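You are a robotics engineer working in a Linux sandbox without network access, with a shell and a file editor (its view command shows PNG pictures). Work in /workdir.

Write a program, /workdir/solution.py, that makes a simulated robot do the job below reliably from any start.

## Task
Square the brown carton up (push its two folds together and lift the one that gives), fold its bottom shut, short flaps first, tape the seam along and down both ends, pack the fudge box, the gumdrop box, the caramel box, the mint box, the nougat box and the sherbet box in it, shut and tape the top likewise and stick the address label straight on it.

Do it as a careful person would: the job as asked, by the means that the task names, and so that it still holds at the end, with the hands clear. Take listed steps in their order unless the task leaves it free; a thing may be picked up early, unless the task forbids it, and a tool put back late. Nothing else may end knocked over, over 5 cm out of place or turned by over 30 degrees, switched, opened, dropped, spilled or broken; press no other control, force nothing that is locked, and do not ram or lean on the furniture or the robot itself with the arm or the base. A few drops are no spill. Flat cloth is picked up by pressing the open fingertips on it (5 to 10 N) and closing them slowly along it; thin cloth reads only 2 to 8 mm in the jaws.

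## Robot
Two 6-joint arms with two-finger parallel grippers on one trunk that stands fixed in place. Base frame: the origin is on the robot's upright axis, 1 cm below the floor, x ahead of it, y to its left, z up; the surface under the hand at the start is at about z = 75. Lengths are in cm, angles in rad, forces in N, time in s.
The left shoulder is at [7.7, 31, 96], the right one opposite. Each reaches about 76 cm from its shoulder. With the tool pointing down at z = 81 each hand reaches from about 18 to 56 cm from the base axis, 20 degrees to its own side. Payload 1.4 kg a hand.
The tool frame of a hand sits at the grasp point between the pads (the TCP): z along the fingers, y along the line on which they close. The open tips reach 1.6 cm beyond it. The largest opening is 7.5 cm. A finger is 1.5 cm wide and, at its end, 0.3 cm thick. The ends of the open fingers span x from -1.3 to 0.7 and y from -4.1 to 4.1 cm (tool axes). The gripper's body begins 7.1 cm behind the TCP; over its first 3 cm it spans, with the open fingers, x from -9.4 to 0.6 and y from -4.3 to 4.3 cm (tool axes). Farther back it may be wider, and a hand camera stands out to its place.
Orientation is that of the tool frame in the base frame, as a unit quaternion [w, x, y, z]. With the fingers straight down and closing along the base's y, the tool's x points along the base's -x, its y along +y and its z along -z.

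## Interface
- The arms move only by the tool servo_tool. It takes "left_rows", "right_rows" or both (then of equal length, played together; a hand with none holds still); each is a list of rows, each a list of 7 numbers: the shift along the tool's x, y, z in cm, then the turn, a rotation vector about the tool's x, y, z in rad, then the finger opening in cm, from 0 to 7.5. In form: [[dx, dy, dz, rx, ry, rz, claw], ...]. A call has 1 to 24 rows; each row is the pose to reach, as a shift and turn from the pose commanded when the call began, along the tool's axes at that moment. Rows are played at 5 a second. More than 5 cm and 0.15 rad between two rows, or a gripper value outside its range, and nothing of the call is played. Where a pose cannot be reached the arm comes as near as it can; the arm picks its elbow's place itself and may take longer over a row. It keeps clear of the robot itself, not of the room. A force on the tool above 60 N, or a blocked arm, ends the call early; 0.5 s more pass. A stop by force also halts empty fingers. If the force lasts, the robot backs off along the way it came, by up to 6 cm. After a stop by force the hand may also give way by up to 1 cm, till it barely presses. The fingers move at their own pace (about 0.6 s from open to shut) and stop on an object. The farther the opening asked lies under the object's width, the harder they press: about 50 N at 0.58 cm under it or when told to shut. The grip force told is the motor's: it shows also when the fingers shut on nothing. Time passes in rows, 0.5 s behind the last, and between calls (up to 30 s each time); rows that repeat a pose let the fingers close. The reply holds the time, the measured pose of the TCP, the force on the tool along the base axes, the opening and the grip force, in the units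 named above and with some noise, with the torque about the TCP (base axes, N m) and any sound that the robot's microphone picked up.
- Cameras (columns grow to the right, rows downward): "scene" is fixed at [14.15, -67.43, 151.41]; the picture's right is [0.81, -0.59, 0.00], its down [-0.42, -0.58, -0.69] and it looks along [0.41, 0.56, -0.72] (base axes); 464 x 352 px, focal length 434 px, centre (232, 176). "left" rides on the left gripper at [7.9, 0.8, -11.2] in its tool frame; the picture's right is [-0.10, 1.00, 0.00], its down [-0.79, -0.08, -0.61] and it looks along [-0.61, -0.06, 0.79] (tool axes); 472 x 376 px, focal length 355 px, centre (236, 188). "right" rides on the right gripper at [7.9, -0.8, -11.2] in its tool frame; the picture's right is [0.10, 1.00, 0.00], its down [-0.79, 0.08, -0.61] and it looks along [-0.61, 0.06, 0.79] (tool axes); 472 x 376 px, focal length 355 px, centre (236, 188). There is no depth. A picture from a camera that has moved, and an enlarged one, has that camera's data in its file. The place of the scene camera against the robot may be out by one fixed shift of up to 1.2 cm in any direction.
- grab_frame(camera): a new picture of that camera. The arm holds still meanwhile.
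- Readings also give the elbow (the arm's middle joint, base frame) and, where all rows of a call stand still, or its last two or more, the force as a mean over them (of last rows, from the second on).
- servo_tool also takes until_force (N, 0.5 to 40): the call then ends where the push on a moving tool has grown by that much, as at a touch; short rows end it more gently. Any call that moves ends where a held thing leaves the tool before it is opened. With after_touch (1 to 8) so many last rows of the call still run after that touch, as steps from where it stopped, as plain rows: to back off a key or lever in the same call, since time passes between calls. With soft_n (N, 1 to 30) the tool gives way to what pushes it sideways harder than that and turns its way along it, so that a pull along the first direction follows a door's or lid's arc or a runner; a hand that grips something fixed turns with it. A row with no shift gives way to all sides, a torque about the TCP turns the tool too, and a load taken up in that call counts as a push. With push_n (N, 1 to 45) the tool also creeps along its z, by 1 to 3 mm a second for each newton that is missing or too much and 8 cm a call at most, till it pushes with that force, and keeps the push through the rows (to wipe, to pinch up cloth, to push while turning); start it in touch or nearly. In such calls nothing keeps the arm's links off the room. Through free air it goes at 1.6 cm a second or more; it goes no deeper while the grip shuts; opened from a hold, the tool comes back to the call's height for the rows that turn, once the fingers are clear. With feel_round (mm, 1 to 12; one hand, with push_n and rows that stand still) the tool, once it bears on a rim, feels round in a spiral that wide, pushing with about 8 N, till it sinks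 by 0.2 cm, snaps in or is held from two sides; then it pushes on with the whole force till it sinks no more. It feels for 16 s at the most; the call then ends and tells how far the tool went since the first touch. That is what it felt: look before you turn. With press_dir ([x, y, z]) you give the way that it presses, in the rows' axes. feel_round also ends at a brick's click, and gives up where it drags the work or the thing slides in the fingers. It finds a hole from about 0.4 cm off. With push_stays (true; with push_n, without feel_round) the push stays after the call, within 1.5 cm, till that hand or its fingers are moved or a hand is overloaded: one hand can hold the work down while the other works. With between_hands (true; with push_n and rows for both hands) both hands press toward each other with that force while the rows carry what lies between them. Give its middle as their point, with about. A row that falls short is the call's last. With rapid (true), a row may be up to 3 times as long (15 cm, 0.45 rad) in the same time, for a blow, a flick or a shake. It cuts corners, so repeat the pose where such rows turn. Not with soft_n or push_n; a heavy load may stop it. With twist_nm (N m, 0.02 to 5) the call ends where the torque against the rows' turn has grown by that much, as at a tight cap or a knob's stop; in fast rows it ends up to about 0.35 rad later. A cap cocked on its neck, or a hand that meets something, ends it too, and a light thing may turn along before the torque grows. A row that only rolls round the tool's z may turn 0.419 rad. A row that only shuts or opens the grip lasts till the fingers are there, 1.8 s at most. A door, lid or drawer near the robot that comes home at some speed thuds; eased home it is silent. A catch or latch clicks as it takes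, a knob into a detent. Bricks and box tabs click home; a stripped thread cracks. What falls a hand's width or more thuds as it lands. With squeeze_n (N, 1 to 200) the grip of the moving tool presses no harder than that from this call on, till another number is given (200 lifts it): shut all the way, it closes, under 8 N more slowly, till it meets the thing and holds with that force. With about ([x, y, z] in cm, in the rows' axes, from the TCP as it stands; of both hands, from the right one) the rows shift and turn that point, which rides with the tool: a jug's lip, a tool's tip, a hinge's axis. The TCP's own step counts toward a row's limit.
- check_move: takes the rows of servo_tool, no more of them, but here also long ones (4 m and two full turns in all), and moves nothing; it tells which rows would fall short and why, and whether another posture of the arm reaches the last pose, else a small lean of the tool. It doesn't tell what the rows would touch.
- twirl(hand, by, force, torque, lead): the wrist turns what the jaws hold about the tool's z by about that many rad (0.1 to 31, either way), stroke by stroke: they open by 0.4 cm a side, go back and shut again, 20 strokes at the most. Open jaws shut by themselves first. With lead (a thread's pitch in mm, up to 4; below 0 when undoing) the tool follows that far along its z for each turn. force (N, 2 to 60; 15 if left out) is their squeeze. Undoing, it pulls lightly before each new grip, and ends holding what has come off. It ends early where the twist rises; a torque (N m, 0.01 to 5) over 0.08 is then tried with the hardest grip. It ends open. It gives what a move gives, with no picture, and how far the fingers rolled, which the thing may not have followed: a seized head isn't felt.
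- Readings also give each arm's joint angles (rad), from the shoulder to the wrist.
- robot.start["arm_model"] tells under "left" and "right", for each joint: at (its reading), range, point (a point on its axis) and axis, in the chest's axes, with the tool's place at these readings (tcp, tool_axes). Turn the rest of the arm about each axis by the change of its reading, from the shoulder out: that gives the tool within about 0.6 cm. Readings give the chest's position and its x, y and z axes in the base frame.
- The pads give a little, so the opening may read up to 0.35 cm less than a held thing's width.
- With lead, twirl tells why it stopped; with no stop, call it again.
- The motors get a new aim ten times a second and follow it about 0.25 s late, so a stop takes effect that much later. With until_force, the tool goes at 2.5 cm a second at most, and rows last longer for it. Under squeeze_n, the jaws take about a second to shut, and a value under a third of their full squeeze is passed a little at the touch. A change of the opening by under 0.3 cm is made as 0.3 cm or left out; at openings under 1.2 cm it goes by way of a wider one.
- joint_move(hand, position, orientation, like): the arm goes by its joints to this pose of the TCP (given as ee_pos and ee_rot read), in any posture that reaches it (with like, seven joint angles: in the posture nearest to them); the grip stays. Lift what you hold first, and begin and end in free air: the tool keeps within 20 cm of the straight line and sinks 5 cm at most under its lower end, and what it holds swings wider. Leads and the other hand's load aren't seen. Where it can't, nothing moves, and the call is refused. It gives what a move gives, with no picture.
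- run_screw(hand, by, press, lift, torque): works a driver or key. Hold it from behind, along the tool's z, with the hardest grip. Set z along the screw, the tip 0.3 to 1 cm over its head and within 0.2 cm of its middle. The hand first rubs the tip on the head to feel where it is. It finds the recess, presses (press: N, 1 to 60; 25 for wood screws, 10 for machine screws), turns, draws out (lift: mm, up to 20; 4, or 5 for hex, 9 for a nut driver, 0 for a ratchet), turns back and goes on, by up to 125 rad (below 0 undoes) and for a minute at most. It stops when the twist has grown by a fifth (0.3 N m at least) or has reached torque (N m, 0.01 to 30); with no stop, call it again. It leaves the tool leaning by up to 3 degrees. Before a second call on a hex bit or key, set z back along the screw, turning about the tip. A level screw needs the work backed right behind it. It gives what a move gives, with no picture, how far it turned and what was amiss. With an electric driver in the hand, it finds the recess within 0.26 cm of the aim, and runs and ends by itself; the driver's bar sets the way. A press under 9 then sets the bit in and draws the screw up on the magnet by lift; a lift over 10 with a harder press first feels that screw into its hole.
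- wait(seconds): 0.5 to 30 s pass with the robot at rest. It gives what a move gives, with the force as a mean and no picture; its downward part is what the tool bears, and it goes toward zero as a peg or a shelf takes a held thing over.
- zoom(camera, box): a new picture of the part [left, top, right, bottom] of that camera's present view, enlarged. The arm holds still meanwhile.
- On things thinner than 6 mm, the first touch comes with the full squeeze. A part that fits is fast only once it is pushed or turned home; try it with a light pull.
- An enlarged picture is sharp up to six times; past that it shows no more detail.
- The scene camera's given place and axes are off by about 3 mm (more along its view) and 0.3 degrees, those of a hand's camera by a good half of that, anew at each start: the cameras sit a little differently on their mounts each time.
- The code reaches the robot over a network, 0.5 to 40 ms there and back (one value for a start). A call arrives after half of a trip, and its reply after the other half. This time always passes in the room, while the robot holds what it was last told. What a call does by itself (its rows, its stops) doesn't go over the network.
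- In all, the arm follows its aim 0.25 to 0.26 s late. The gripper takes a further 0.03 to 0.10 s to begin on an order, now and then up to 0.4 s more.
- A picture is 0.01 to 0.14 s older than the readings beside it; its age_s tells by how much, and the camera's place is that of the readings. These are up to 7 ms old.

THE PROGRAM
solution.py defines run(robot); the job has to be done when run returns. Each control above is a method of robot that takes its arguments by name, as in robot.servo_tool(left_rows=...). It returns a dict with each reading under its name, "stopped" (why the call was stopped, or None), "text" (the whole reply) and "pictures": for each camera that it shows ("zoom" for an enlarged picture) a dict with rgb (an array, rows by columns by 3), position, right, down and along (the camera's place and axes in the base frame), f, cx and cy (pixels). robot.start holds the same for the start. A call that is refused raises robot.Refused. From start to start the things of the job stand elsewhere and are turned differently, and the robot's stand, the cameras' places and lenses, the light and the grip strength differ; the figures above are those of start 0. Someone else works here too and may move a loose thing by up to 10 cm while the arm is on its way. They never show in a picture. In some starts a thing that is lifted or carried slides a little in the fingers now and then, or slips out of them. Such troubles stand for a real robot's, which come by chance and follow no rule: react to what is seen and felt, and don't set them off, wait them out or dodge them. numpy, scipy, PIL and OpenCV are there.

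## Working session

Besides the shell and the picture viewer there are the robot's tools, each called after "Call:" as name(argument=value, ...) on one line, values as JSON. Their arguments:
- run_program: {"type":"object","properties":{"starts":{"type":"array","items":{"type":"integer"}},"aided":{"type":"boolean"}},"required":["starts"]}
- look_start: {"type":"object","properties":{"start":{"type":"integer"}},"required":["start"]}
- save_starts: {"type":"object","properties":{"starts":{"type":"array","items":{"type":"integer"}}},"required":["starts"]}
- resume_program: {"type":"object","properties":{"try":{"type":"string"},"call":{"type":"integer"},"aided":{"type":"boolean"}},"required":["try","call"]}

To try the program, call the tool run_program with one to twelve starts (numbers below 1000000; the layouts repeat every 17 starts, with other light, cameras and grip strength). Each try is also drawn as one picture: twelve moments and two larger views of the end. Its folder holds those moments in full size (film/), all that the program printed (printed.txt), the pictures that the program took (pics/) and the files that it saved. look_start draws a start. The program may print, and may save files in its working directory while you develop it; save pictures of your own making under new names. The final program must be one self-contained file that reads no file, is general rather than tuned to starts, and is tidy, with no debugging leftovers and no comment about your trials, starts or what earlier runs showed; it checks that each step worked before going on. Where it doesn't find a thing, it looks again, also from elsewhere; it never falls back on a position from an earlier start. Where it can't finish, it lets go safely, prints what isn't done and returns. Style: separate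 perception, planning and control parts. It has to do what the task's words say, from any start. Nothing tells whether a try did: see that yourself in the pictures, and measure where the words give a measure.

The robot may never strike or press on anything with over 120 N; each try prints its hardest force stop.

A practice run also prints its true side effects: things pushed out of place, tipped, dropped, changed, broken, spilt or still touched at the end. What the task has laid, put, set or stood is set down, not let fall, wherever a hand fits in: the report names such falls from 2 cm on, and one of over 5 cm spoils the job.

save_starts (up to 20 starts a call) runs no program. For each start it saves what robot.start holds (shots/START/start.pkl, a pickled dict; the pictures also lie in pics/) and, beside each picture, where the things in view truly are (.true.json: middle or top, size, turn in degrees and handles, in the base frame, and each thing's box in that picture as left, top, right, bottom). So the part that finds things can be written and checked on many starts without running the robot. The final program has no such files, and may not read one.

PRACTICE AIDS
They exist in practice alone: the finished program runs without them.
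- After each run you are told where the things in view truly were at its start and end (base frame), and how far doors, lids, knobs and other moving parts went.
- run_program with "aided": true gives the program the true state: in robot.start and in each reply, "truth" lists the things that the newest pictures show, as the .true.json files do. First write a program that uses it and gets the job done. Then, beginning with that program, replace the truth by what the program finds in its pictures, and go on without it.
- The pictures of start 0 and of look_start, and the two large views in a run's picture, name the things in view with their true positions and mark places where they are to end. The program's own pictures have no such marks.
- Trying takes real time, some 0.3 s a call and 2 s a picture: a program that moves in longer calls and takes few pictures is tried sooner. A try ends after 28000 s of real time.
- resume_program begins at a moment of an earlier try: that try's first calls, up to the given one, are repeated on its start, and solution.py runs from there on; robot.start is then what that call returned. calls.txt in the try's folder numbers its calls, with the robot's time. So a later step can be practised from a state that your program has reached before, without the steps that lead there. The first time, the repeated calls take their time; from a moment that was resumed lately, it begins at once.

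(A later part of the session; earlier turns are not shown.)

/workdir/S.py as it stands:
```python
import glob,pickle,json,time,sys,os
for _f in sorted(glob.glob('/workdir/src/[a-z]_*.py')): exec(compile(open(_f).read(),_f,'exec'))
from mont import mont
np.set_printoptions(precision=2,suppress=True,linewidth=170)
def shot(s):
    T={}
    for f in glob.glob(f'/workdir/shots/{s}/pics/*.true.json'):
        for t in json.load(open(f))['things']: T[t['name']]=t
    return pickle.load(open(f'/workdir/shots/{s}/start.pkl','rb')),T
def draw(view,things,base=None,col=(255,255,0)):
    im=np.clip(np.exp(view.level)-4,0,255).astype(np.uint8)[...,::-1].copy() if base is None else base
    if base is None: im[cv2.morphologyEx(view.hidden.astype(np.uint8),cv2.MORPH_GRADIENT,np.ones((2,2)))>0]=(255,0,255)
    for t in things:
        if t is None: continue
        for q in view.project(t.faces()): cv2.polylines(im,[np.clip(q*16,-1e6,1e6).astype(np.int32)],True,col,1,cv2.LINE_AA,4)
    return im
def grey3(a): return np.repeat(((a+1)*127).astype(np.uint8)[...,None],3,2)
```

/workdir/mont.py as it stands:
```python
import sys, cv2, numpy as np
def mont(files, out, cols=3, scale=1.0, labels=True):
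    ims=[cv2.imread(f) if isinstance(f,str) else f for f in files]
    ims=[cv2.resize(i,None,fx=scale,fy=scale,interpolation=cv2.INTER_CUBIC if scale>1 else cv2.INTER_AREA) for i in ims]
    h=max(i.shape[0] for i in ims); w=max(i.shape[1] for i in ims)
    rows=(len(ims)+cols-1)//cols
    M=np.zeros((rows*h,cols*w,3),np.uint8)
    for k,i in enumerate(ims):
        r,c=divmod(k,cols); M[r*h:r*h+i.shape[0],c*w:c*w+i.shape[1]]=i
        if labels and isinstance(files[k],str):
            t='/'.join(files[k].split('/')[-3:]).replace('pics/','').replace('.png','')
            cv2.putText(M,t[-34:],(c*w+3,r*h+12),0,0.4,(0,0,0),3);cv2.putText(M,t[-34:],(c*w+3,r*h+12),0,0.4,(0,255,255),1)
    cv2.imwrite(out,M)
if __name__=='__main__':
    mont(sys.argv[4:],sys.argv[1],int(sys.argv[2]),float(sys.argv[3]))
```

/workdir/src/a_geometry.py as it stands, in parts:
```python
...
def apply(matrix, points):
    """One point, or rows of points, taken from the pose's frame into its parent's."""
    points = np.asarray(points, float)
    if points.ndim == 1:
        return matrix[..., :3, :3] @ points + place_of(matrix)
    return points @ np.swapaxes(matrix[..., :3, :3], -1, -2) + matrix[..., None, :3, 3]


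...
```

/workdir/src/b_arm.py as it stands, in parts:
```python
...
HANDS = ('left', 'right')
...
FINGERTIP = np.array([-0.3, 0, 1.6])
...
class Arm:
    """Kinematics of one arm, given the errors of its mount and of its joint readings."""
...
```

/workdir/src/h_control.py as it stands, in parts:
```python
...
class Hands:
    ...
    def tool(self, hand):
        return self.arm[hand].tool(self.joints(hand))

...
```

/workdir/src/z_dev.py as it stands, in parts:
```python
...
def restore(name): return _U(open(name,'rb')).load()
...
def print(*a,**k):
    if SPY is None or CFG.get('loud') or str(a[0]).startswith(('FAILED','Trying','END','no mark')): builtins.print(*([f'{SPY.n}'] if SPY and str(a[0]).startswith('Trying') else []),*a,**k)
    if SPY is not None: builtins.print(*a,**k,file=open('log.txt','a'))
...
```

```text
truly, parts that move: brown carton back bottom flap turns from 90 (shut) to 0 (open) degrees: 0 at the start, -21.3 to 90.6 on the way, 90.2 at the end; brown carton front bottom flap turns from 90 (shut) to 0 (open) degrees: 0 at the start, -7.5 to 90.5 on the way, 90.2 at the end; brown carton left bottom flap turns from 90 (shut) to 0 (open) degrees: 0 at the start, -0.9 to 164.9 on the way, 96.6 at the end; brown carton right bottom flap turns from 90 (shut) to 0 (open) degrees: -0 at the start, -0.1 to 151.5 on the way, 90 at the end; brown carton back wall turns from 90 (shut) to 0 (open) degrees: 178 at the start, 45 to 178 on the way, 90.5 at the end; brown carton left wall turns from 90 (shut) to 0 (open) degrees: 2 at the start, 2 to 107 on the way, 89.5 at the end; brown carton right wall turns from 90 (shut) to 0 (open) degrees: 2 at the start, 2 to 135 on the way, 89.5 at the end; brown carton left top flap turns from 90 (shut) to 0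 (open) degrees: 0 at the start, -1.3 to 1.9 on the way, 1 at the end
184 Trying again: a move was cut short (stopped in row 8 (left hand): the held thing left the tool; the commanded pose is now the measured one)
FAILED lay the carton on its side 542 Trouble('it did not work in several tries') until:2139 < shape:2144 < lay_on_side:2587 < run:3072

start 11: the program ran to its end; ended at 1805 s after 1045 calls; force stops 0; side effects: none; picture: runs/094_start11/film.png
truly, at the start (base frame, cm): brown carton middle [30.4, -11.6, 74.4], turned -94.0 degrees; fudge box middle [28.5, 24.2, 75.8], turned 90.0 degrees; brown carton inside top [25.9, -11.3, 83.1], turned -94.0 degrees; gumdrop box middle [47.1, 22.3, 75.6], turned -13.0 degrees; caramel box middle [51.7, -19.5, 75.7], turned 85.0 degrees; mint box middle [56.7, 6.0, 75.3], turned -159.0 degrees; nougat box middle [55.8, 17.9, 75.6], turned 116.0 degrees; sherbet box middle [56.7, -3.8, 75.6], turned -142.0 degrees; address label middle [45.9, -48.3, 81.7], turned -94.0 degrees; brown carton back wall middle [29.2, -28.6, 75.4], turned to 178.0 degrees (shut 90.0, open 0.0); brown carton back top flap middle [38.6, -29.2, 75.4], turned to 0.0 degrees (shut 90.0, open 0.0); brown carton right wall middle [29.0, -32.1, 74.7], turned to 2.0 degrees (shut 90.0, open 0.0); brown carton right top flap middle [38.0, -32.7, 74.7], turned to -0.0 degrees (shut 90.0, open 0.0); brown carton front top flap middle [39.7, -12.3, 74.4], turned to 0.0 degrees (shut 90.0, open 0.0); brown carton back bottom flap middle [19.9, -27.9, 75.4], turned to 0.0 degrees (shut 90.0, open 0.0); brown carton left wall middle [30.6, -8.1, 75.1], turned to 2.0 degrees (shut 90.0, open 0.0)
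truly, at the end (base frame, cm): brown carton middle [47.8, -0.4, 79.5], turned -36.0 degrees; address label middle [45.9, -48.3, 81.7], turned -94.0 degrees; brown carton left top flap middle [36.5, -2.9, 84.1], turned to 90.0 degrees (shut 90.0, open 0.0); brown carton back top flap middle [40.5, -11.3, 84.5], turned to 90.2 degrees (shut 90.0, open 0.0); brown carton left wall middle [33.0, -0.5, 79.5], turned to 88.5 degrees (shut 90.0, open 0.0); brown carton front top flap middle [45.2, -4.0, 84.5], turned to 90.3 degrees (shut 90.0, open 0.0); brown carton right top flap middle [49.2, -12.3, 84.1], turned to 90.0 degrees (shut 90.0, open 0.0); brown carton back wall middle [37.9, -14.8, 79.5], turned to 91.5 degrees (shut 90.0, open 0.0); brown carton right wall middle [52.7, -14.7, 79.5], turned to 88.5 degrees (shut 90.0, open 0.0)
truly, parts that move: brown carton back wall turns from 90 (shut) to 0 (open) degrees: 178 at the start, 45 to 178 on the way, 91.5 at the end; brown carton back top flap turns from 90 (shut) to 0 (open) degrees: 0 at the start, -0.9 to 90.3 on the way, 90.2 at the end; brown carton right wall turns from 90 (shut) to 0 (open) degrees: 2 at the start, 2 to 135 on the way, 88.5 at the end; brown carton right top flap turns from 90 (shut) to 0 (open) degrees: -0 at the start, -1.4 to 97.1 on the way, 90 at the end; brown carton front top flap turns from 90 (shut) to 0 (open) degrees: 0 at the start, -13.3 to 90.3 on the way, 90.3 at the end; brown carton back bottom flap turns from 90 (shut) to 0 (open) degrees: 0 at the start, -25.2 to 90.3 on the way, 90 at the end; brown carton left wall turns from 90 (shut) to 0 (open) degrees: 2 at the start, 2 to 134.6 on the way, 88.5 at the end; brown carton right bottom flap turns from 90 (shut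) to 0 (open) degrees: -0 at the start, -0.5 to 151.2 on the way, 89.7 at the end
FAILED tape the top 1044 Trouble('it did not work in several tries') until:2139 < shape:2144 < tape:2829 < run:3072

start 12: the program ran to its end; ended at 932 s after 553 calls; force stops 0; side effects: none; picture: runs/094_start12/film.png
truly, at the start (base frame, cm): brown carton middle [34.1, -14.7, 74.4], turned -96.0 degrees; fudge box middle [34.0, 10.4, 75.9], turned 105.0 degrees; brown carton inside top [29.7, -14.2, 83.1], turned -96.0 degrees; gumdrop box middle [49.0, 21.6, 75.6], turned -122.0 degrees; caramel box middle [59.3, -8.4, 75.8], turned -159.0 degrees; mint box middle [60.1, 9.9, 75.3], turned -52.0 degrees; nougat box middle [27.5, 20.9, 75.6], turned 156.0 degrees; sherbet box middle [51.2, 4.9, 75.7], turned 179.0 degrees; address label middle [48.0, -51.9, 81.7], turned -96.0 degrees; brown carton left wall middle [34.5, -11.2, 75.1], turned to 2.0 degrees (shut 90.0, open 0.0); brown carton back wall middle [32.2, -31.5, 75.4], turned to 178.0 degrees (shut 90.0, open 0.0); brown carton front top flap middle [43.5, -15.7, 74.4], turned to 0.0 degrees (shut 90.0, open 0.0); brown carton front bottom flap middle [24.8, -13.6, 74.4], turned to 0.0 degrees (shut 90.0, open 0.0); brown carton left top flap middle [43.5, -12.2, 75.1], turned to 0.0 degrees (shut 90.0, open 0.0); brown carton left bottom flap middle [25.6, -10.2, 75.1], turned to 0.0 degrees (shut 90.0, open 0.0); brown carton back top flap middle [41.5, -32.6, 75.4], turned to 0.0 degrees (shut 90.0, open 0.0)
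truly, at the end (base frame, cm): brown carton middle [49.1, 0.2, 87.9], turned -57.0 degrees; fudge box middle [34.7, 36.4, 75.9], turned 102.0 degrees; brown carton inside top [56.3, 4.9, 92.3], turned -57.0 degrees; gumdrop box middle [47.6, 25.8, 75.6], turned -95.0 degrees; caramel box middle [63.8, 17.5, 75.8], turned -96.0 degrees; mint box middle [56.9, 25.6, 75.3], turned -98.0 degrees; nougat box middle [44.9, 34.7, 75.6], turned -83.0 degrees; sherbet box middle [55.7, 34.7, 75.7], turned -84.0 degrees; address label middle [48.0, -51.9, 81.7], turned -96.0 degrees; brown carton front bottom flap middle [52.7, 2.5, 92.9], turned to 90.3 degrees (shut 90.0, open 0.0); brown carton right bottom flap middle [61.0, -1.9, 92.2], turned to 94.8 degrees (shut 90.0, open 0.0); brown carton right wall middle [63.2, -5.5, 87.9], turned to 87.7 degrees (shut 90.0, open 0.0); brown carton back bottom flap middle [60.4, 6.8, 92.9], turned to 90.3 degrees (shut 90.0, open 0.0); brown carton left bottom flap middle [52.1, 11.2, 92.2], turned to 94.2 degrees (shut 90.0, open 0.0); brown carton front top flap middle [49.1, 0.2, 78.5], turned to -0.1 degrees (shut 90.0, open 0.0); brown carton left wall middle [49.9, 14.9, 87.9], turned to 87.7 degrees (shut 90.0, open 0.0)
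truly, parts that move: brown carton left wall turns from 90 (shut) to 0 (open) degrees: 2 at the start, 2 to 132.5 on the way, 87.7 at the end; brown carton back wall turns from 90 (shut) to 0 (open) degrees: 178 at the start, 45 to 178 on the way, 92.3 at the end; brown carton front top flap turns from 90 (shut) to 0 (open) degrees: 0 at the start, -0.1 to 1.8 on the way, -0.1 at the end; brown carton front bottom flap turns from 90 (shut) to 0 (open) degrees: 0 at the start, -14 to 90.4 on the way, 90.3 at the end; brown carton left top flap turns from 90 (shut) to 0 (open) degrees: 0 at the start, 0 to 0 on the way, 0 at the end; brown carton left bottom flap turns from 90 (shut) to 0 (open) degrees: 0 at the start, -0.8 to 157.3 on the way, 94.2 at the end; brown carton back top flap turns from 90 (shut) to 0 (open) degrees: 0 at the start, 0 to 1.5 on the way, 0.6 at the end; brown carton back bottom flap turns from 90 (shut) to 0 (open) degrees: 0 at the start, -23.9 to 90.4 on the way, 90.3 at the end
480 Trying again: there is no way to put a fingertip there
489 Trying again: there is no way to put a fingertip there
498 Trying again: there is no way to put a fingertip there
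507 Trying again: there is no way to put a fingertip there
516 Trying again: there is no way to put a fingertip there
525 Trying again: there is no way to put a fingertip there
534 Trying again: there is no way to put a fingertip there
543 Trying again: there is no way to put a fingertip there
FAILED lay the carton on its side 552 NoWay('there is no way to put a fingertip there') best_of:1134 < plan_touch:1245 < plan_slide:1462 < take_between_tips:2549 < slide_standing:2563

start 13: the program ran to its end; ended at 1631 s after 898 calls; force stops 0; side effects: none; picture: runs/094_start13/film.png
truly, at the start (base frame, cm): brown carton middle [40.6, -4.5, 73.3], turned -95.0 degrees; fudge box middle [58.2, 24.9, 74.7], turned 73.0 degrees; brown carton inside top [36.2, -4.1, 81.9], turned -95.0 degrees; gumdrop box middle [30.4, 27.7, 74.4], turned 48.0 degrees; caramel box middle [35.7, 16.3, 74.6], turned -63.0 degrees; mint box middle [46.1, 28.1, 74.2], turned 93.0 degrees; nougat box middle [65.1, 12.2, 74.4], turned 136.0 degrees; sherbet box middle [58.8, -7.6, 74.5], turned -169.0 degrees; address label middle [55.5, -41.4, 80.6], turned -95.0 degrees; brown carton left bottom flap middle [32.0, -0.2, 74.0], turned to 0.0 degrees (shut 90.0, open 0.0); brown carton left wall middle [40.9, -1.0, 74.0], turned to 2.0 degrees (shut 90.0, open 0.0); brown carton front bottom flap middle [31.3, -3.7, 73.3], turned to 0.0 degrees (shut 90.0, open 0.0); brown carton back bottom flap middle [29.8, -20.6, 74.2], turned to 0.0 degrees (shut 90.0, open 0.0); brown carton left top flap middle [49.9, -1.7, 74.0], turned to 0.0 degrees (shut 90.0, open 0.0); brown carton right bottom flap middle [29.9, -24.1, 73.6], turned to -0.0 degrees (shut 90.0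, open 0.0); brown carton back wall middle [39.2, -21.4, 74.2], turned to 178.0 degrees (shut 90.0, open 0.0)
truly, at the end (base frame, cm): brown carton middle [51.2, 0.2, 78.3], turned -40.0 degrees; address label middle [43.3, -9.7, 83.6], turned -128.0 degrees
truly, parts that move: brown carton left bottom flap turns from 90 (shut) to 0 (open) degrees: 0 at the start, -0.8 to 159.2 on the way, 89.7 at the end; brown carton left wall turns from 90 (shut) to 0 (open) degrees: 2 at the start, 2 to 108.1 on the way, 88.8 at the end; brown carton front bottom flap turns from 90 (shut) to 0 (open) degrees: 0 at the start, -3.7 to 90.4 on the way, 90 at the end; brown carton back bottom flap turns from 90 (shut) to 0 (open) degrees: 0 at the start, -23.5 to 90.4 on the way, 90 at the end; brown carton left top flap turns from 90 (shut) to 0 (open) degrees: 0 at the start, -33.2 to 156.3 on the way, 93.7 at the end; brown carton right bottom flap turns from 90 (shut) to 0 (open) degrees: -0 at the start, -0 to 156.5 on the way, 89.7 at the end; brown carton back wall turns from 90 (shut) to 0 (open) degrees: 178 at the start, 45 to 178 on the way, 91.2 at the end; brown carton right wall turns from 90 (shut) to 0 (open) degrees: 2 at the start, 2 to 135 on the way, 88.8 at the end
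572 Trying again: a move was cut short (stopped in row 5 (left hand): the held thing left the tool; the commanded pose is now the measured one)
END  T(46.1,-6.6,-39) t0 c89 bt90 ft90 lt94 label [ 0.  -4.   5.3] 1.5 [83.5, 83.6] gun (array([0., 0., 0.]), 1.0)

start 14: the program ran to its end; ended at 464 s after 274 calls; force stops 0; side effects: none; picture: runs/094_start14/film.png
truly, at the start (base frame, cm): fudge box middle [53.2, 22.4, 76.0], turned -127.0 degrees; brown carton inside top [44.4, -3.1, 83.3], turned -87.0 degrees; gumdrop box middle [42.6, 36.7, 75.8], turned -137.0 degrees; caramel box middle [61.4, 36.7, 76.0], turned -79.0 degrees; mint box middle [39.3, 25.2, 75.5], turned -94.0 degrees; nougat box middle [67.9, 14.8, 75.8], turned -3.0 degrees; sherbet box middle [72.3, 2.1, 75.9], turned -174.0 degrees; address label middle [68.4, -37.6, 82.0], turned -87.0 degrees; brown carton front bottom flap middle [39.4, -3.3, 74.6], turned to 0.0 degrees (shut 90.0, open 0.0); brown carton left bottom flap middle [39.7, 0.2, 75.3], turned to 0.0 degrees (shut 90.0, open 0.0); brown carton back bottom flap middle [40.2, -20.3, 75.6], turned to 0.0 degrees (shut 90.0, open 0.0); brown carton right bottom flap middle [40.8, -23.8, 74.9], turned to -0.0 degrees (shut 90.0, open 0.0); brown carton left wall middle [48.7, 0.6, 75.3], turned to 2.0 degrees (shut 90.0, open 0.0); brown carton back wall middle [49.6, -19.9, 75.6], turned to 178.0 degrees (shut 90.0, open 0.0); brown carton right wall middle [49.7, -23.4, 74.9], turned to 2.0 degrees (shut 90.0, open 0.0); brown carton left top flap middle [57.6, 1.0, 75.3], turned to 0.0 degrees (shut 90.0, open 0.0)
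truly, at the end (base frame, cm): fudge box middle [53.2, 22.4, 76.0], turned -127.0 degrees; brown carton inside top [44.0, -3.2, 83.3], turned -86.0 degrees; gumdrop box middle [42.6, 36.7, 75.8], turned -137.0 degrees; mint box middle [47.5, 47.8, 75.5], turned -67.0 degrees; nougat box middle [35.1, 47.5, 75.8], turned 135.0 degrees; sherbet box middle [74.7, 8.2, 75.9], turned -174.0 degrees; address label middle [68.4, -37.6, 82.0], turned -87.0 degrees; brown carton left top flap middle [57.2, 1.2, 75.3], turned to 0.3 degrees (shut 90.0, open 0.0); brown carton front top flap middle [57.9, -2.2, 74.6], turned to -0.0 degrees (shut 90.0, open 0.0); brown carton left wall middle [48.3, 0.6, 75.3], turned to 2.0 degrees (shut 90.0, open 0.0); brown carton left bottom flap middle [39.3, 0.1, 75.3], turned to 0.0 degrees (shut 90.0, open 0.0); brown carton front bottom flap middle [39.1, -3.5, 74.6], turned to 0.0 degrees (shut 90.0, open 0.0); leaflet middle [91.1, 0.4, 87.7], turned -88.0 degrees; brown carton back top flap middle [59.0, -19.2, 75.6], turned to 0.0 degrees (shut 90.0, open 0.0); brown carton back wall middle [49.6, -19.8, 75.6], turned to 178.0 degrees (shut 90.0, open 0.0); brown carton right top flap middle [58.8, -22.7, 74.9], turned to -0.0 degrees (shut 90.0, open 0.0)
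truly, parts that move: brown carton front bottom flap turns from 90 (shut) to 0 (open) degrees: 0 at the start, 0 to 0 on the way, 0 at the end; brown carton left bottom flap turns from 90 (shut) to 0 (open) degrees: 0 at the start, 0 to 0 on the way, 0 at the end; brown carton back bottom flap turns from 90 (shut) to 0 (open) degrees: 0 at the start, 0 to 0 on the way, 0 at the end; brown carton right bottom flap turns from 90 (shut) to 0 (open) degrees: -0 at the start, -0 to -0 on the way, -0 at the end; brown carton left wall turns from 90 (shut) to 0 (open) degrees: 2 at the start, 2 to 2 on the way, 2 at the end; brown carton back wall turns from 90 (shut) to 0 (open) degrees: 178 at the start, 178 to 178 on the way, 178 at the end; brown carton right wall turns from 90 (shut) to 0 (open) degrees: 2 at the start, 2 to 2 on the way, 2 at the end; brown carton left top flap turns from 90 (shut) to 0 (open) degrees: 0 at the start, 0 to 0.3 on the way, 0.3 at the end
FAILED make room for the carton 273 Trouble('it did not work in several tries') until:2139 < gather_boxes:2294 < run:3072

start 15: the program ran to its end; ended at 918 s after 508 calls; force stops 0; side effects: none; picture: runs/094_start15/film.png
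truly, at the start (base frame, cm): brown carton middle [33.2, 3.5, 74.8], turned -82.0 degrees; fudge box middle [32.3, 29.4, 76.3], turned -21.0 degrees; brown carton inside top [28.8, 2.9, 83.4], turned -82.0 degrees; gumdrop box middle [52.6, 30.8, 76.0], turned 96.0 degrees; caramel box middle [68.1, 30.2, 76.2], turned -135.0 degrees; mint box middle [42.2, 23.6, 75.7], turned -89.0 degrees; nougat box middle [39.2, 41.5, 76.0], turned 2.0 degrees; sherbet box middle [62.8, -7.2, 76.1], turned -81.0 degrees; address label middle [59.9, -27.1, 82.1], turned -75.0 degrees; brown carton front bottom flap middle [23.9, 2.2, 74.8], turned to 0.0 degrees (shut 90.0, open 0.0); brown carton left bottom flap middle [23.8, 5.7, 75.4], turned to 0.0 degrees (shut 90.0, open 0.0); brown carton back bottom flap middle [26.3, -14.7, 75.7], turned to 0.0 degrees (shut 90.0, open 0.0); brown carton left wall middle [32.7, 7.0, 75.4], turned to 2.0 degrees (shut 90.0, open 0.0); brown carton back wall middle [35.6, -13.3, 75.7], turned to 178.0 degrees (shut 90.0, open 0.0); brown carton front top flap middle [42.5, 4.8, 74.8], turned to 0.0 degrees (shut 90.0, open 0.0); brown carton left top flap middle [41.6, 8.2, 75.4], turned to 0.0 degrees (shut 90.0, open 0.0)
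truly, at the end (base frame, cm): brown carton middle [48.9, 5.5, 79.8], turned -51.0 degrees; fudge box middle [32.3, 29.4, 76.3], turned -21.0 degrees; brown carton inside top [42.2, 0.0, 75.4], turned -51.0 degrees; gumdrop box middle [52.6, 30.8, 76.0], turned 96.0 degrees; caramel box middle [68.1, 30.2, 76.2], turned -135.0 degrees; mint box middle [46.4, 51.2, 75.7], turned -62.0 degrees; nougat box middle [39.2, 41.5, 76.0], turned 2.0 degrees; sherbet box middle [34.2, 51.1, 76.1], turned 127.0 degrees; address label middle [59.9, -27.1, 82.1], turned -75.0 degrees; brown carton left top flap middle [34.5, 9.4, 88.8], turned to -0.2 degrees (shut 90.0, open 0.0); brown carton back top flap middle [35.6, -5.5, 89.2], turned to 1.5 degrees (shut 90.0, open 0.0); brown carton left wall middle [34.5, 9.4, 79.8], turned to 89.3 degrees (shut 90.0, open 0.0); brown carton front top flap middle [49.1, 5.6, 89.2], turned to -2.7 degrees (shut 90.0, open 0.0); brown carton back wall middle [35.5, -5.6, 79.8], turned to 90.7 degrees (shut 90.0, open 0.0); brown carton left bottom flap middle [37.3, 6.1, 75.2], turned to 90.1 degrees (shut 90.0, open 0.0); brown carton right top flap middle [49.9, -9.5, 88.8], turned to 0.5 degrees (shut 90.0, open 0.0)
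truly, parts that move: brown carton front bottom flap turns from 90 (shut) to 0 (open) degrees: 0 at the start, -5.3 to 90.5 on the way, 90.3 at the end; brown carton left bottom flap turns from 90 (shut) to 0 (open) degrees: 0 at the start, -1.1 to 158.3 on the way, 90.1 at the end; brown carton back bottom flap turns from 90 (shut) to 0 (open) degrees: 0 at the start, -22.3 to 90.5 on the way, 90.2 at the end; brown carton left wall turns from 90 (shut) to 0 (open) degrees: 2 at the start, 2 to 106.3 on the way, 89.3 at the end; brown carton back wall turns from 90 (shut) to 0 (open) degrees: 178 at the start, 45 to 178 on the way, 90.7 at the end; brown carton front top flap turns from 90 (shut) to 0 (open) degrees: 0 at the start, -16.3 to 0.7 on the way, -2.7 at the end; brown carton left top flap turns from 90 (shut) to 0 (open) degrees: 0 at the start, -0.2 to 0.1 on the way, -0.2 at the end; brown carton back top flap turns from 90 (shut) to 0 (open) degrees: 0 at the start, -2.5 to 5.8 on the way, 1.5 at the end
FAILED spread the top flaps 507 Trouble('it did not work in several tries') until:2139 < shape:2144 < flare:2613 < spread_flaps:2618 < run:3072

start 16: the program ran to its end; ended at 676 s after 371 calls; force stops 0; side effects: none; picture: runs/094_start16/film.png
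truly, at the start (base frame, cm): brown carton middle [40.2, -1.2, 73.9], turned -80.0 degrees; fudge box middle [34.8, 20.0, 75.5], turned -2.0 degrees; brown carton inside top [35.8, -1.9, 82.6], turned -80.0 degrees; gumdrop box middle [50.8, 34.1, 75.2], turned -110.0 degrees; caramel box middle [60.0, 11.3, 75.4], turned -106.0 degrees; mint box middle [45.3, 17.8, 74.9], turned -117.0 degrees; nougat box middle [57.4, 23.6, 75.2], turned -157.0 degrees; sherbet box middle [64.0, -6.2, 75.3], turned 159.0 degrees; address label middle [65.3, -45.4, 81.3], turned -66.0 degrees; brown carton back bottom flap middle [33.9, -19.5, 74.9], turned to 0.0 degrees (shut 90.0, open 0.0); brown carton front bottom flap middle [31.0, -2.8, 73.9], turned to 0.0 degrees (shut 90.0, open 0.0); brown carton left bottom flap middle [30.8, 0.8, 74.6], turned to 0.0 degrees (shut 90.0, open 0.0); brown carton back wall middle [43.1, -17.9, 74.9], turned to 178.0 degrees (shut 90.0, open 0.0); brown carton left wall middle [39.6, 2.3, 74.6], turned to 2.0 degrees (shut 90.0, open 0.0); brown carton back top flap middle [52.4, -16.3, 74.9], turned to 0.0 degrees (shut 90.0, open 0.0); brown carton front top flap middle [49.5, 0.4, 73.9], turned to 0.0 degrees (shut 90.0, open 0.0)
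truly, at the end (base frame, cm): brown carton middle [28.0, -33.6, 87.4], turned -21.0 degrees; fudge box middle [45.1, 43.5, 75.5], turned 110.0 degrees; brown carton inside top [31.0, -25.5, 91.9], turned -21.0 degrees; gumdrop box middle [50.8, 34.1, 75.2], turned -110.0 degrees; caramel box middle [55.0, 43.2, 75.4], turned -74.0 degrees; mint box middle [36.2, 37.5, 74.9], turned -75.0 degrees; nougat box middle [57.4, 23.6, 75.2], turned -157.0 degrees; sherbet box middle [40.8, 29.9, 75.3], turned -89.0 degrees; address label middle [65.3, -45.4, 81.3], turned -66.0 degrees; brown carton front bottom flap middle [27.9, -33.7, 96.8], turned to -1.3 degrees (shut 90.0, open 0.0); brown carton back bottom flap middle [33.8, -19.9, 96.0], turned to 34.8 degrees (shut 90.0, open 0.0); brown carton right bottom flap middle [38.8, -28.2, 91.8], turned to 93.6 degrees (shut 90.0, open 0.0); brown carton left bottom flap middle [23.9, -22.9, 91.7], turned to 94.9 degrees (shut 90.0, open 0.0); brown carton right wall middle [42.7, -29.9, 87.4], turned to 87.7 degrees (shut 90.0, open 0.0); brown carton back wall middle [34.7, -17.6, 87.4], turned to 92.3 degrees (shut 90.0, open 0.0); brown carton left wall middle [19.9, -21.3, 87.4], turned to 87.7 degrees (shut 90.0, open 0.0)
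truly, parts that move: brown carton back bottom flap turns from 90 (shut) to 0 (open) degrees: 0 at the start, -22.4 to 63.4 on the way, 34.8 at the end; brown carton front bottom flap turns from 90 (shut) to 0 (open) degrees: 0 at the start, -13.3 to 2.6 on the way, -1.3 at the end; brown carton left bottom flap turns from 90 (shut) to 0 (open) degrees: 0 at the start, -0.6 to 158.7 on the way, 94.9 at the end; brown carton back wall turns from 90 (shut) to 0 (open) degrees: 178 at the start, 45 to 178 on the way, 92.3 at the end; brown carton left wall turns from 90 (shut) to 0 (open) degrees: 2 at the start, 2 to 133.7 on the way, 87.7 at the end; brown carton back top flap turns from 90 (shut) to 0 (open) degrees: 0 at the start, -1.8 to 0.1 on the way, -1.6 at the end; brown carton front top flap turns from 90 (shut) to 0 (open) degrees: 0 at the start, -0.9 to 0.9 on the way, -0 at the end; brown carton left top flap turns from 90 (shut) to 0 (open) degrees: 0 at the start, 0 to 0 on the way, -0 at the end
FAILED fold the long bottom flaps 370 Trouble('it did not work in several tries') until:2139 < shape:2144 < fold_far_flap:2721 < fold_long_bottom_flaps:2742 < run:3072
```

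```bash
cd /workdir; export PYTHONPATH=$PYTHONPATH:. OMP_NUM_THREADS=1 OPENBLAS_NUM_THREADS=1; cat > tmp/fr2.py <<'E'
from S import *
import glob
for f in sorted(glob.glob(f'runs/{sys.argv[1]}_*/plays.pkl')):
    P=restore(f); out=[]
    for H in HANDS:
        O,Sn,M=(np.array([p[i] for p in P if p[0]==H]) for i in (1,2,3)); ok=np.abs(np.degrees(O-M)).max(1)<2.5; O,Sn,M=O[ok],Sn[ok],M[ok]
        g=((Sn-M)*(Sn-O)).sum(0)/((Sn-O)**2).sum(0); a=Arm(H); e=apply(a.tool(O),FINGERTIP)-apply(a.tool(M),FINGERTIP)
        out.append(f'{H[0]} gain {g.round(1)} rms {np.sqrt((e**2).mean(0)).round(2)}')
    print(f.split('/')[1][9:],*out)
E
python tmp/fr2.py 094; sed -n '/^#9/,$p' runs/094_start6/log.txt | cut -c1-170 | head -24;  sed -n '/^#9/,/^#10/p' runs/094_start13/log.txt | cut -c1-170
```

```text
0 l gain [1.1 1.  1.  1.  1.4 1.2] rms [0.17 0.07 0.34] r gain [1.3 0.8 0.6 0.9 0.9 1.2] rms [0.12 0.12 0.18]
1 l gain [1.2 1.  0.8 0.8 1.  1.1] rms [0.16 0.14 0.2 ] r gain [0.8 0.9 0.9 1.  1.2 1.3] rms [0.13 0.1  0.21]
11 l gain [0.6 1.1 1.  0.8 1.2 1. ] rms [0.2  0.15 0.19] r gain [1.2 1.1 0.8 0.6 1.1 1.1] rms [0.16 0.13 0.17]
12 l gain [1.1 1.1 1.  0.8 1.5 1. ] rms [0.15 0.1  0.17] r gain [1.2 1.2 1.  0.6 1.3 1.2] rms [0.12 0.11 0.23]
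13 l gain [1.1 1.  1.  1.  1.5 1.1] rms [0.13 0.11 0.16] r gain [1.2 0.9 0.7 0.8 1.2 1.1] rms [0.13 0.11 0.16]
14 l gain [0.8 1.  0.8 1.1 1.2 1. ] rms [0.16 0.11 0.28] r gain [1.1 0.8 0.6 1.  1.  1.1] rms [0.07 0.1  0.13]
15 l gain [0.9 0.8 0.9 1.  1.1 1.2] rms [0.12 0.11 0.22] r gain [1.4 0.9 0.9 0.6 1.6 1.4] rms [0.12 0.14 0.14]
16 l gain [0.9 1.  1.2 1.4 1.1 1.2] rms [0.11 0.12 0.18] r gain [1.  1.  0.8 0.8 1.3 1.3] rms [0.1  0.12 0.14]
6 l gain [1.2 1.1 1.  0.8 1.3 1. ] rms [0.1  0.08 0.15] r gain [1.2 1.  0.9 0.9 1.4 1. ] rms [0.12 0.1  0.13]
7 l gain [1.1 1.1 1.  0.9 1.3 1. ] rms [0.19 0.12 0.19] r gain [1.1 0.9 0.8 0.7 1.2 1. ] rms [0.15 0.15 0.2 ]
8 l gain [1.3 1.1 1.  0.8 1.2 1. ] rms [0.11 0.11 0.17] r gain [0.4 1.  0.9 0.9 1.3 1. ] rms [0.17 0.13 0.13]
9 l gain [0.9 1.  0.8 0.9 1.5 0.8] rms [0.12 0.07 0.16] r gain [1.  1.  0.9 0.7 1.6 1.1] rms [0.11 0.09 0.16]
#9 stand it on it @697 1s
   699 . take_flap:6 | l tip -12.3 -3.1 14.7 lag 0.0 -0.0 0.1 F -1 0 0 g4.5
   701 . crease:4 | l tip -16.1 -3.1 12.9 lag -0.1 0.2 -0.3 F 2 -0 1 g0.3
   703 . crease:6 | l tip -15.1 -3.3 13.8 lag 0.8 0.2 0.5 F -3 1 0 g0.3
   705 . unpinch:3 | l tip -16.6 -3.1 18.9 lag 0.0 -0.0 -0.0 F 1 -1 -2 g4.5
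  710 see(39.5,9.0,-29) c90 L-2 | T(39.1,8.8,-29) t0 c88 ft-3
   712 . take_flap:6 | l tip -12.6 -0.0 14.7 lag 0.1 -0.1 0.0 F -1 0 1 g4.5
   714 . crease:4 | l tip -16.0 -0.2 13.0 lag 0.1 0.2 -0.1 F 1 0 1 g0.3
   716 . crease:6 | l tip -15.0 -0.1 13.7 lag 0.7 0.0 0.5 F -1 0 -0 g0.3
   718 . unpinch:3 | l tip -16.7 -0.1 18.9 lag 0.1 -0.0 0.0 F 0 -2 -2 g4.5
  723 see(35.8,10.3,-31) c90 F-2 | T(35.8,10.1,-31) t0 c88 ft-4
   725 . take_flap:6 | l tip -12.3 4.8 14.7 lag 0.1 0.0 0.1 F -0 0 2 g4.5
   727 . crease:4 | l tip -15.9 4.6 13.0 lag -0.1 0.1 -0.1 F 1 -1 2 g0.3
   729 . crease:6 | l tip -14.8 4.7 13.8 lag 0.5 0.1 0.5 F -2 -1 -0 g0.3
   731 . unpinch:3 | l tip -16.6 5.0 18.9 lag 0.1 -0.1 0.0 F 1 -0 -3 g4.5
  736 see(33.7,12.1,-28) c90 F-2 | T(33.6,11.9,-29) t0 c88 ft-4
FAILED spread the top flaps 736 Trouble('it did not work in several tries') until:2139 < shape:2144 < flare:2613 < spread_flaps:2618 < run:3072
   737 end T(33.6,11.9,-29) t0 c88 ft-4
#9 stand it on it @464 1s
   467 . take_flap:6 | l tip 0.5 -8.5 15.2 lag 0.2 -0.1 0.1 F 0 0 2 g4.5
   469 . crease:4 | l tip 0.6 -11.8 14.4 lag -0.5 1.0 -0.6 F -3 2 -0 g0.3
   471 . crease:6 | l tip 0.7 -10.5 14.7 lag -0.0 0.4 0.4 F 0 -2 1 g0.3
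   473 . unpinch:3 | l tip 0.5 -11.7 19.9 lag 0.1 0.2 -0.0 F -5 3 -2 g4.5
  478 see(43.6,7.2,-28) c88  | T(43.4,7.1,-29) t0 c88 
   480 . take_flap:6 | l tip -12.4 -0.3 14.8 lag 0.1 -0.0 -0.0 F -0 -1 1 g4.5
   482 . crease:4 | l tip -15.2 -0.3 14.0 lag -1.1 0.2 -1.4 F 1 -3 5 g0.2
   484 . crease:6 | l tip -14.4 -0.2 14.4 lag 0.1 -0.0 -0.1 F -3 1 2 g0.2
   486 . unpinch:3 | l tip -16.5 -0.3 18.9 lag -0.0 0.1 -0.0 F -0 1 -3 g4.5
  491 see(42.9,6.7,-31) c89 L-13 | T(42.9,6.6,-32) t0 c88 lt-16
#10 spread the top @491 2s
```

```bash
cd /workdir && ./show plan_pinch folding plan_stroke plan_touch plan_slide plan_flap_press Carton sprung_back
```

```text
# g_plans.py
def plan_pinch(arm, name, states, room, middling=0.004):
    """Poses of a pinch that holds a flap through states of the carton; the first and last are clear of it.

    A state is a pair: a motion of the whole carton, and the carton that it is applied to.
    """
    half = states[0][1].span(name) / 2 - 2.5
    along, slant, flip, depth = grid(np.linspace(-half, half, 9), np.arange(-80, 81, 8), [0, 180], [1.2, 2.2])
    pinches = [motion @ flap_pinch(carton, name, along, slant, flip, depth) for motion, carton in states]
    rooms = []
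    for motion, carton in states:
        blocks = [Block(motion @ block.frame, block.half) for block in carton.blocks()]
        flap = blocks.pop(4 + FLAPS.index(name))
        rooms.append(room.plus(blocks, [flap]))
    comfort, ends = rate_paths(arm, np.stack(pinches, 1), rooms, 0, 0), []
    for end in (0, -1):
        (motion, carton), flap = states[end], rooms[end].grasped[-1]
        below = (pinches[end][:, :3, :3] @ FINGER_BALLS[:, :3].T).swapaxes(1, 2) @ -flap.frame[:3, 2] + FINGER_BALLS[:, 3]
        ends.append(motion @ flap_pinch(carton, name, along, slant, flip, -1.2 - below.max(1)))
        comfort = np.minimum(comfort, rate_paths(arm, np.stack([ends[-1], pinches[end]], 1), rooms[end], PINCH_GAP, 0) + 0.05)
    best = best_of(comfort - middling * np.abs(along) - 0.001 * np.abs(slant) + 0.06 * depth, 'pinch the flap')
    return np.array([tools[best] for tools in (ends[0], *pinches, ends[1])])
# g_plans.py
def folding(carton, name, angle):
    """States of the carton while one flap is folded to the angle."""
    return [(np.eye(4), replace(carton, **{name: now})) for now in np.linspace(getattr(carton, name), angle, 5)]
# f_planning.py
def plan_stroke(arm, points, rooms, pointing, gap=0., steadiness=3.):
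    """Poses that lead the fingertip through the points, each clear of its room, with little turning."""
    attitudes = ATTITUDES[ATTITUDES[:, :3, 2] @ unit(pointing) > 0.1]
    stages = []
    for point, room in zip(points, rooms):
        joints, margins = arm.solve(fingertip_at(point, attitudes))
        index = np.flatnonzero(margins > 0.04)
        clearance = room.clearances(*arm.balls(joints[index], gap))[:, :-2].min(-1, initial=0.8)
        index, clearance = index[clearance > -0.8], clearance[clearance > -0.8]
        if not len(index):
            raise Trouble('the fingertip cannot get to where it has to push')
        worth = 4 * np.minimum(margins[index], 0.3) + 2 * clearance + 4 * np.minimum(clearance, 0) + 0.7 * attitudes[index, :3, 2] @ unit(pointing)
        best = np.argsort(-worth)[:900]
        stages.append((joints[index[best]], worth[best]))
    total, steps = stages[0][1], []
    for (before, _), (after, worth) in zip(stages, stages[1:]):
        options = total[:, None] - steadiness * cdist(before, after, 'sqeuclidean')
        total = options.max(0) + worth
        steps.append(options.argmax(0))
    picks = [total.argmax()]
    for step in steps[::-1]:
        picks.append(step[picks[-1]])
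    return arm.tool(np.array([joints[pick] for (joints, _), pick in zip(stages, picks[::-1])]))
# f_planning.py
def plan_touch(arm, frames, rooms, force, quality=tip_grip, least=0.):
    """Poses in which a shut fingertip rides with the frames and can exert the force at their origin.

    The force is given in the frames' axes; the touch has at least the given quality.
    """
    worth = quality(ATTITUDES, force)
    paths = np.array(frames) @ fingertip_at(np.zeros(3), ATTITUDES[worth > least])[:, None]
    comfort = rate_paths(arm, paths, rooms, 0, 4)
    alive = np.isfinite(comfort)
    aims = arm.straining(paths[alive], (frames[0][:3, :3] @ force, FINGERTIP))
    strain = joint_margin(aims).min(1) + 0.05
    if isinstance(rooms, Room) and rooms.balls:
        strain = np.minimum(strain, 0.1 * rooms.apart(*arm.balls(aims[:, 0], 0)).min(1) - 0.1)
    comfort[alive] = np.where(strain > 0, np.minimum(comfort[alive], strain), -np.inf)
    return paths[best_of(comfort + (np.minimum(worth, 0.1) + 0.1 * worth)[worth > least], 'put a fingertip there')]
# g_plans.py
def plan_slide(arm, hand, carton, goal, room, squeeze):
    """Poses in which a gripping fingertip on a long wall takes the standing carton along; the first and last are clear of it.

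    The left hand has the far wall, the right one the near wall.
    """
    ways = [carton.moved_to(blend(carton.frame, goal.frame, part)) for part in (0, 0, 0.5, 1, 1)]
    frames = [way.frame @ shift(0, -SIDE[hand] * (carton.width / 2 + CARD + out), carton.rim - 3.5)
              for way, out in zip(ways, (3, 0, 0, 0, 3))]
    return plan_touch(arm, frames, [room.plus(way.blocks()) for way in ways], vec(0, SIDE[hand] * squeeze, 0))
# g_plans.py
def plan_flap_press(arm, hand, carton, name, room):
    """Poses in which a gripping fingertip takes a creased flap down; the first and last are clear of it."""
    now = getattr(carton, name)
    stations = [(now - 12, 11), (now - 13, 7.3), *np.linspace((now - 3, 7), (90, 6.6), 5), (45, 11)]
    points = np.array([apply(carton.flap_frame(name, angle), [0, -CARD / 2, out]) for angle, out in stations])
    grip = np.minimum(*(tip_grip(ATTITUDES, carton.flap_frame(name, angle)[:3, 1]) for angle in (now, 80)))
    index, along = grid(np.flatnonzero(grip > 0.03), [0, 3, 6, 8.5] if hand == 'left' else [3, 6, 8.5])
    paths = fingertip_at(points + carton.way(SIDE[hand] * along, 0, 0)[:, None], ATTITUDES[index, None])
    comfort = rate_paths(arm, paths, room.plus(carton.blocks(name + 'LR')), 0, 4)
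    plumb = -ATTITUDES[index, 2, 2]
    return paths[best_of(comfort + np.minimum(grip[index], 0.2) + 0.5 * plumb - 0.02 * along, 'press the flap down')]
# c_things.py
class Carton(Thing):
    """The carton. Its frame is on the table under its middle, x along its length to the right.

    The flap angles are those of the end that is worked on, from 0 (open) to 90 (shut). That end is
    on top, or faces the robot while the carton is lying.
    """
    corner: float = 2.          # angle between the walls: 0 flat, 90 square
    N: float = 0.
    R: float = 0.
    F: float = 0.
    L: float = 0.
    lying: bool = True
    other_end_shut: bool = False
    contents: tuple = ()        # boxes, in the carton's frame

    length = property(lambda self: 24.0 * self.scale)       # inside measures
    width = property(lambda self: 17.0 * self.scale)
    wall = property(lambda self: 10.1 * self.scale)
    flap = property(lambda self: self.width / 2)
    rim = property(lambda self: self.wall + (CARD / 2 if self.other_end_shut else self.flap))
    top = property(lambda self: self.rim + CARD / 2)        # of the shut long flaps
    end = property(lambda self: self.length / 2 + CARD)     # x of the right wall's outside

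    def span(self, name):
        return self.length if name in 'NF' else self.width

    def holds(self, box):
        return (np.abs(apply(inverse(self.frame), box.place))[:2] < (self.length / 2, self.width / 2)).all()

    def opened_to(self, corner):
        """The lying carton after its walls have swung up, the lowest one staying in place."""
        moved = self.frame @ shift(self.width / 2 * (cos(corner) - cos(self.corner)))
        return replace(self.moved_to(moved), corner=corner)

    def hinge(self, name):
        """Frame in the middle of a flap's crease: x along it, y inward, z along the open flap."""
        tube = self.frame
        if self.lying:
            whole = self.rim + self.flap
            tube = tube @ shift(0, whole / 2, CARD + self.width / 2 * sin(self.corner)) @ rot_x(90)
        if name in 'FL':
            tube = tube @ rot_z(180)
        if name in 'NF':
            middle = shift(-self.width / 2 * cos(self.corner), -self.width / 2 * sin(self.corner), self.rim)
        else:
            middle = shift(self.length / 2, 0, self.rim - CARD) @ rot_z(self.corner)
        return tube @ middle @ shift(y=-CARD / 2)

    def flap_frame(self, name, angle=None):
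        return self.hinge(name) @ rot_x(-np.asarray(getattr(self, name) if angle is None else angle))

    def panels(self):
        """Frame, half width and half height of the four walls and then of the four flaps."""
        heights = [self.rim if name in 'NF' else self.rim - 1.5 * CARD for name in FLAPS]
        walls = [(self.hinge(name) @ shift(z=-height / 2), self.span(name) / 2, height / 2)
                 for name, height in zip(FLAPS, heights)]
        return walls + [(self.flap_frame(name) @ shift(z=self.flap / 2), self.span(name) / 2 - CARD, self.flap / 2)
                        for name in FLAPS]

    def faces(self):
        outsides = [apply(frame, vec(wide, CARD / 2, high)[..., None, :] * CORNERS[FACES[2]])
                    for frame, wide, high in self.panels()]
        if self.other_end_shut and not self.lying:
            outsides.append(apply(self.frame, rectangle(self.length, self.width)))
        return np.stack(np.broadcast_arrays(*outsides), -3)

    def blocks(self, without=''):
        card = [Block(frame, vec(wide, CARD / 2, high))
                for name, (frame, wide, high) in zip('....' + FLAPS, self.panels()) if name not in without]
        return card + [Block(self.frame @ box.middle, box.size / 2) for box in self.contents]

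    def sweep(self, name):
        """Blocks that cover the way of a flap as it is shut."""
        return [replace(self, **{name: angle}).blocks()[4 + FLAPS.index(name)] for angle in range(15, 91, 15)]
# c_things.py
def sprung_back(angle):
    """Where a flap comes to rest after it has been held at the angle for some seconds."""
    return 0.64 * (angle - 9 * np.sign(angle))
```

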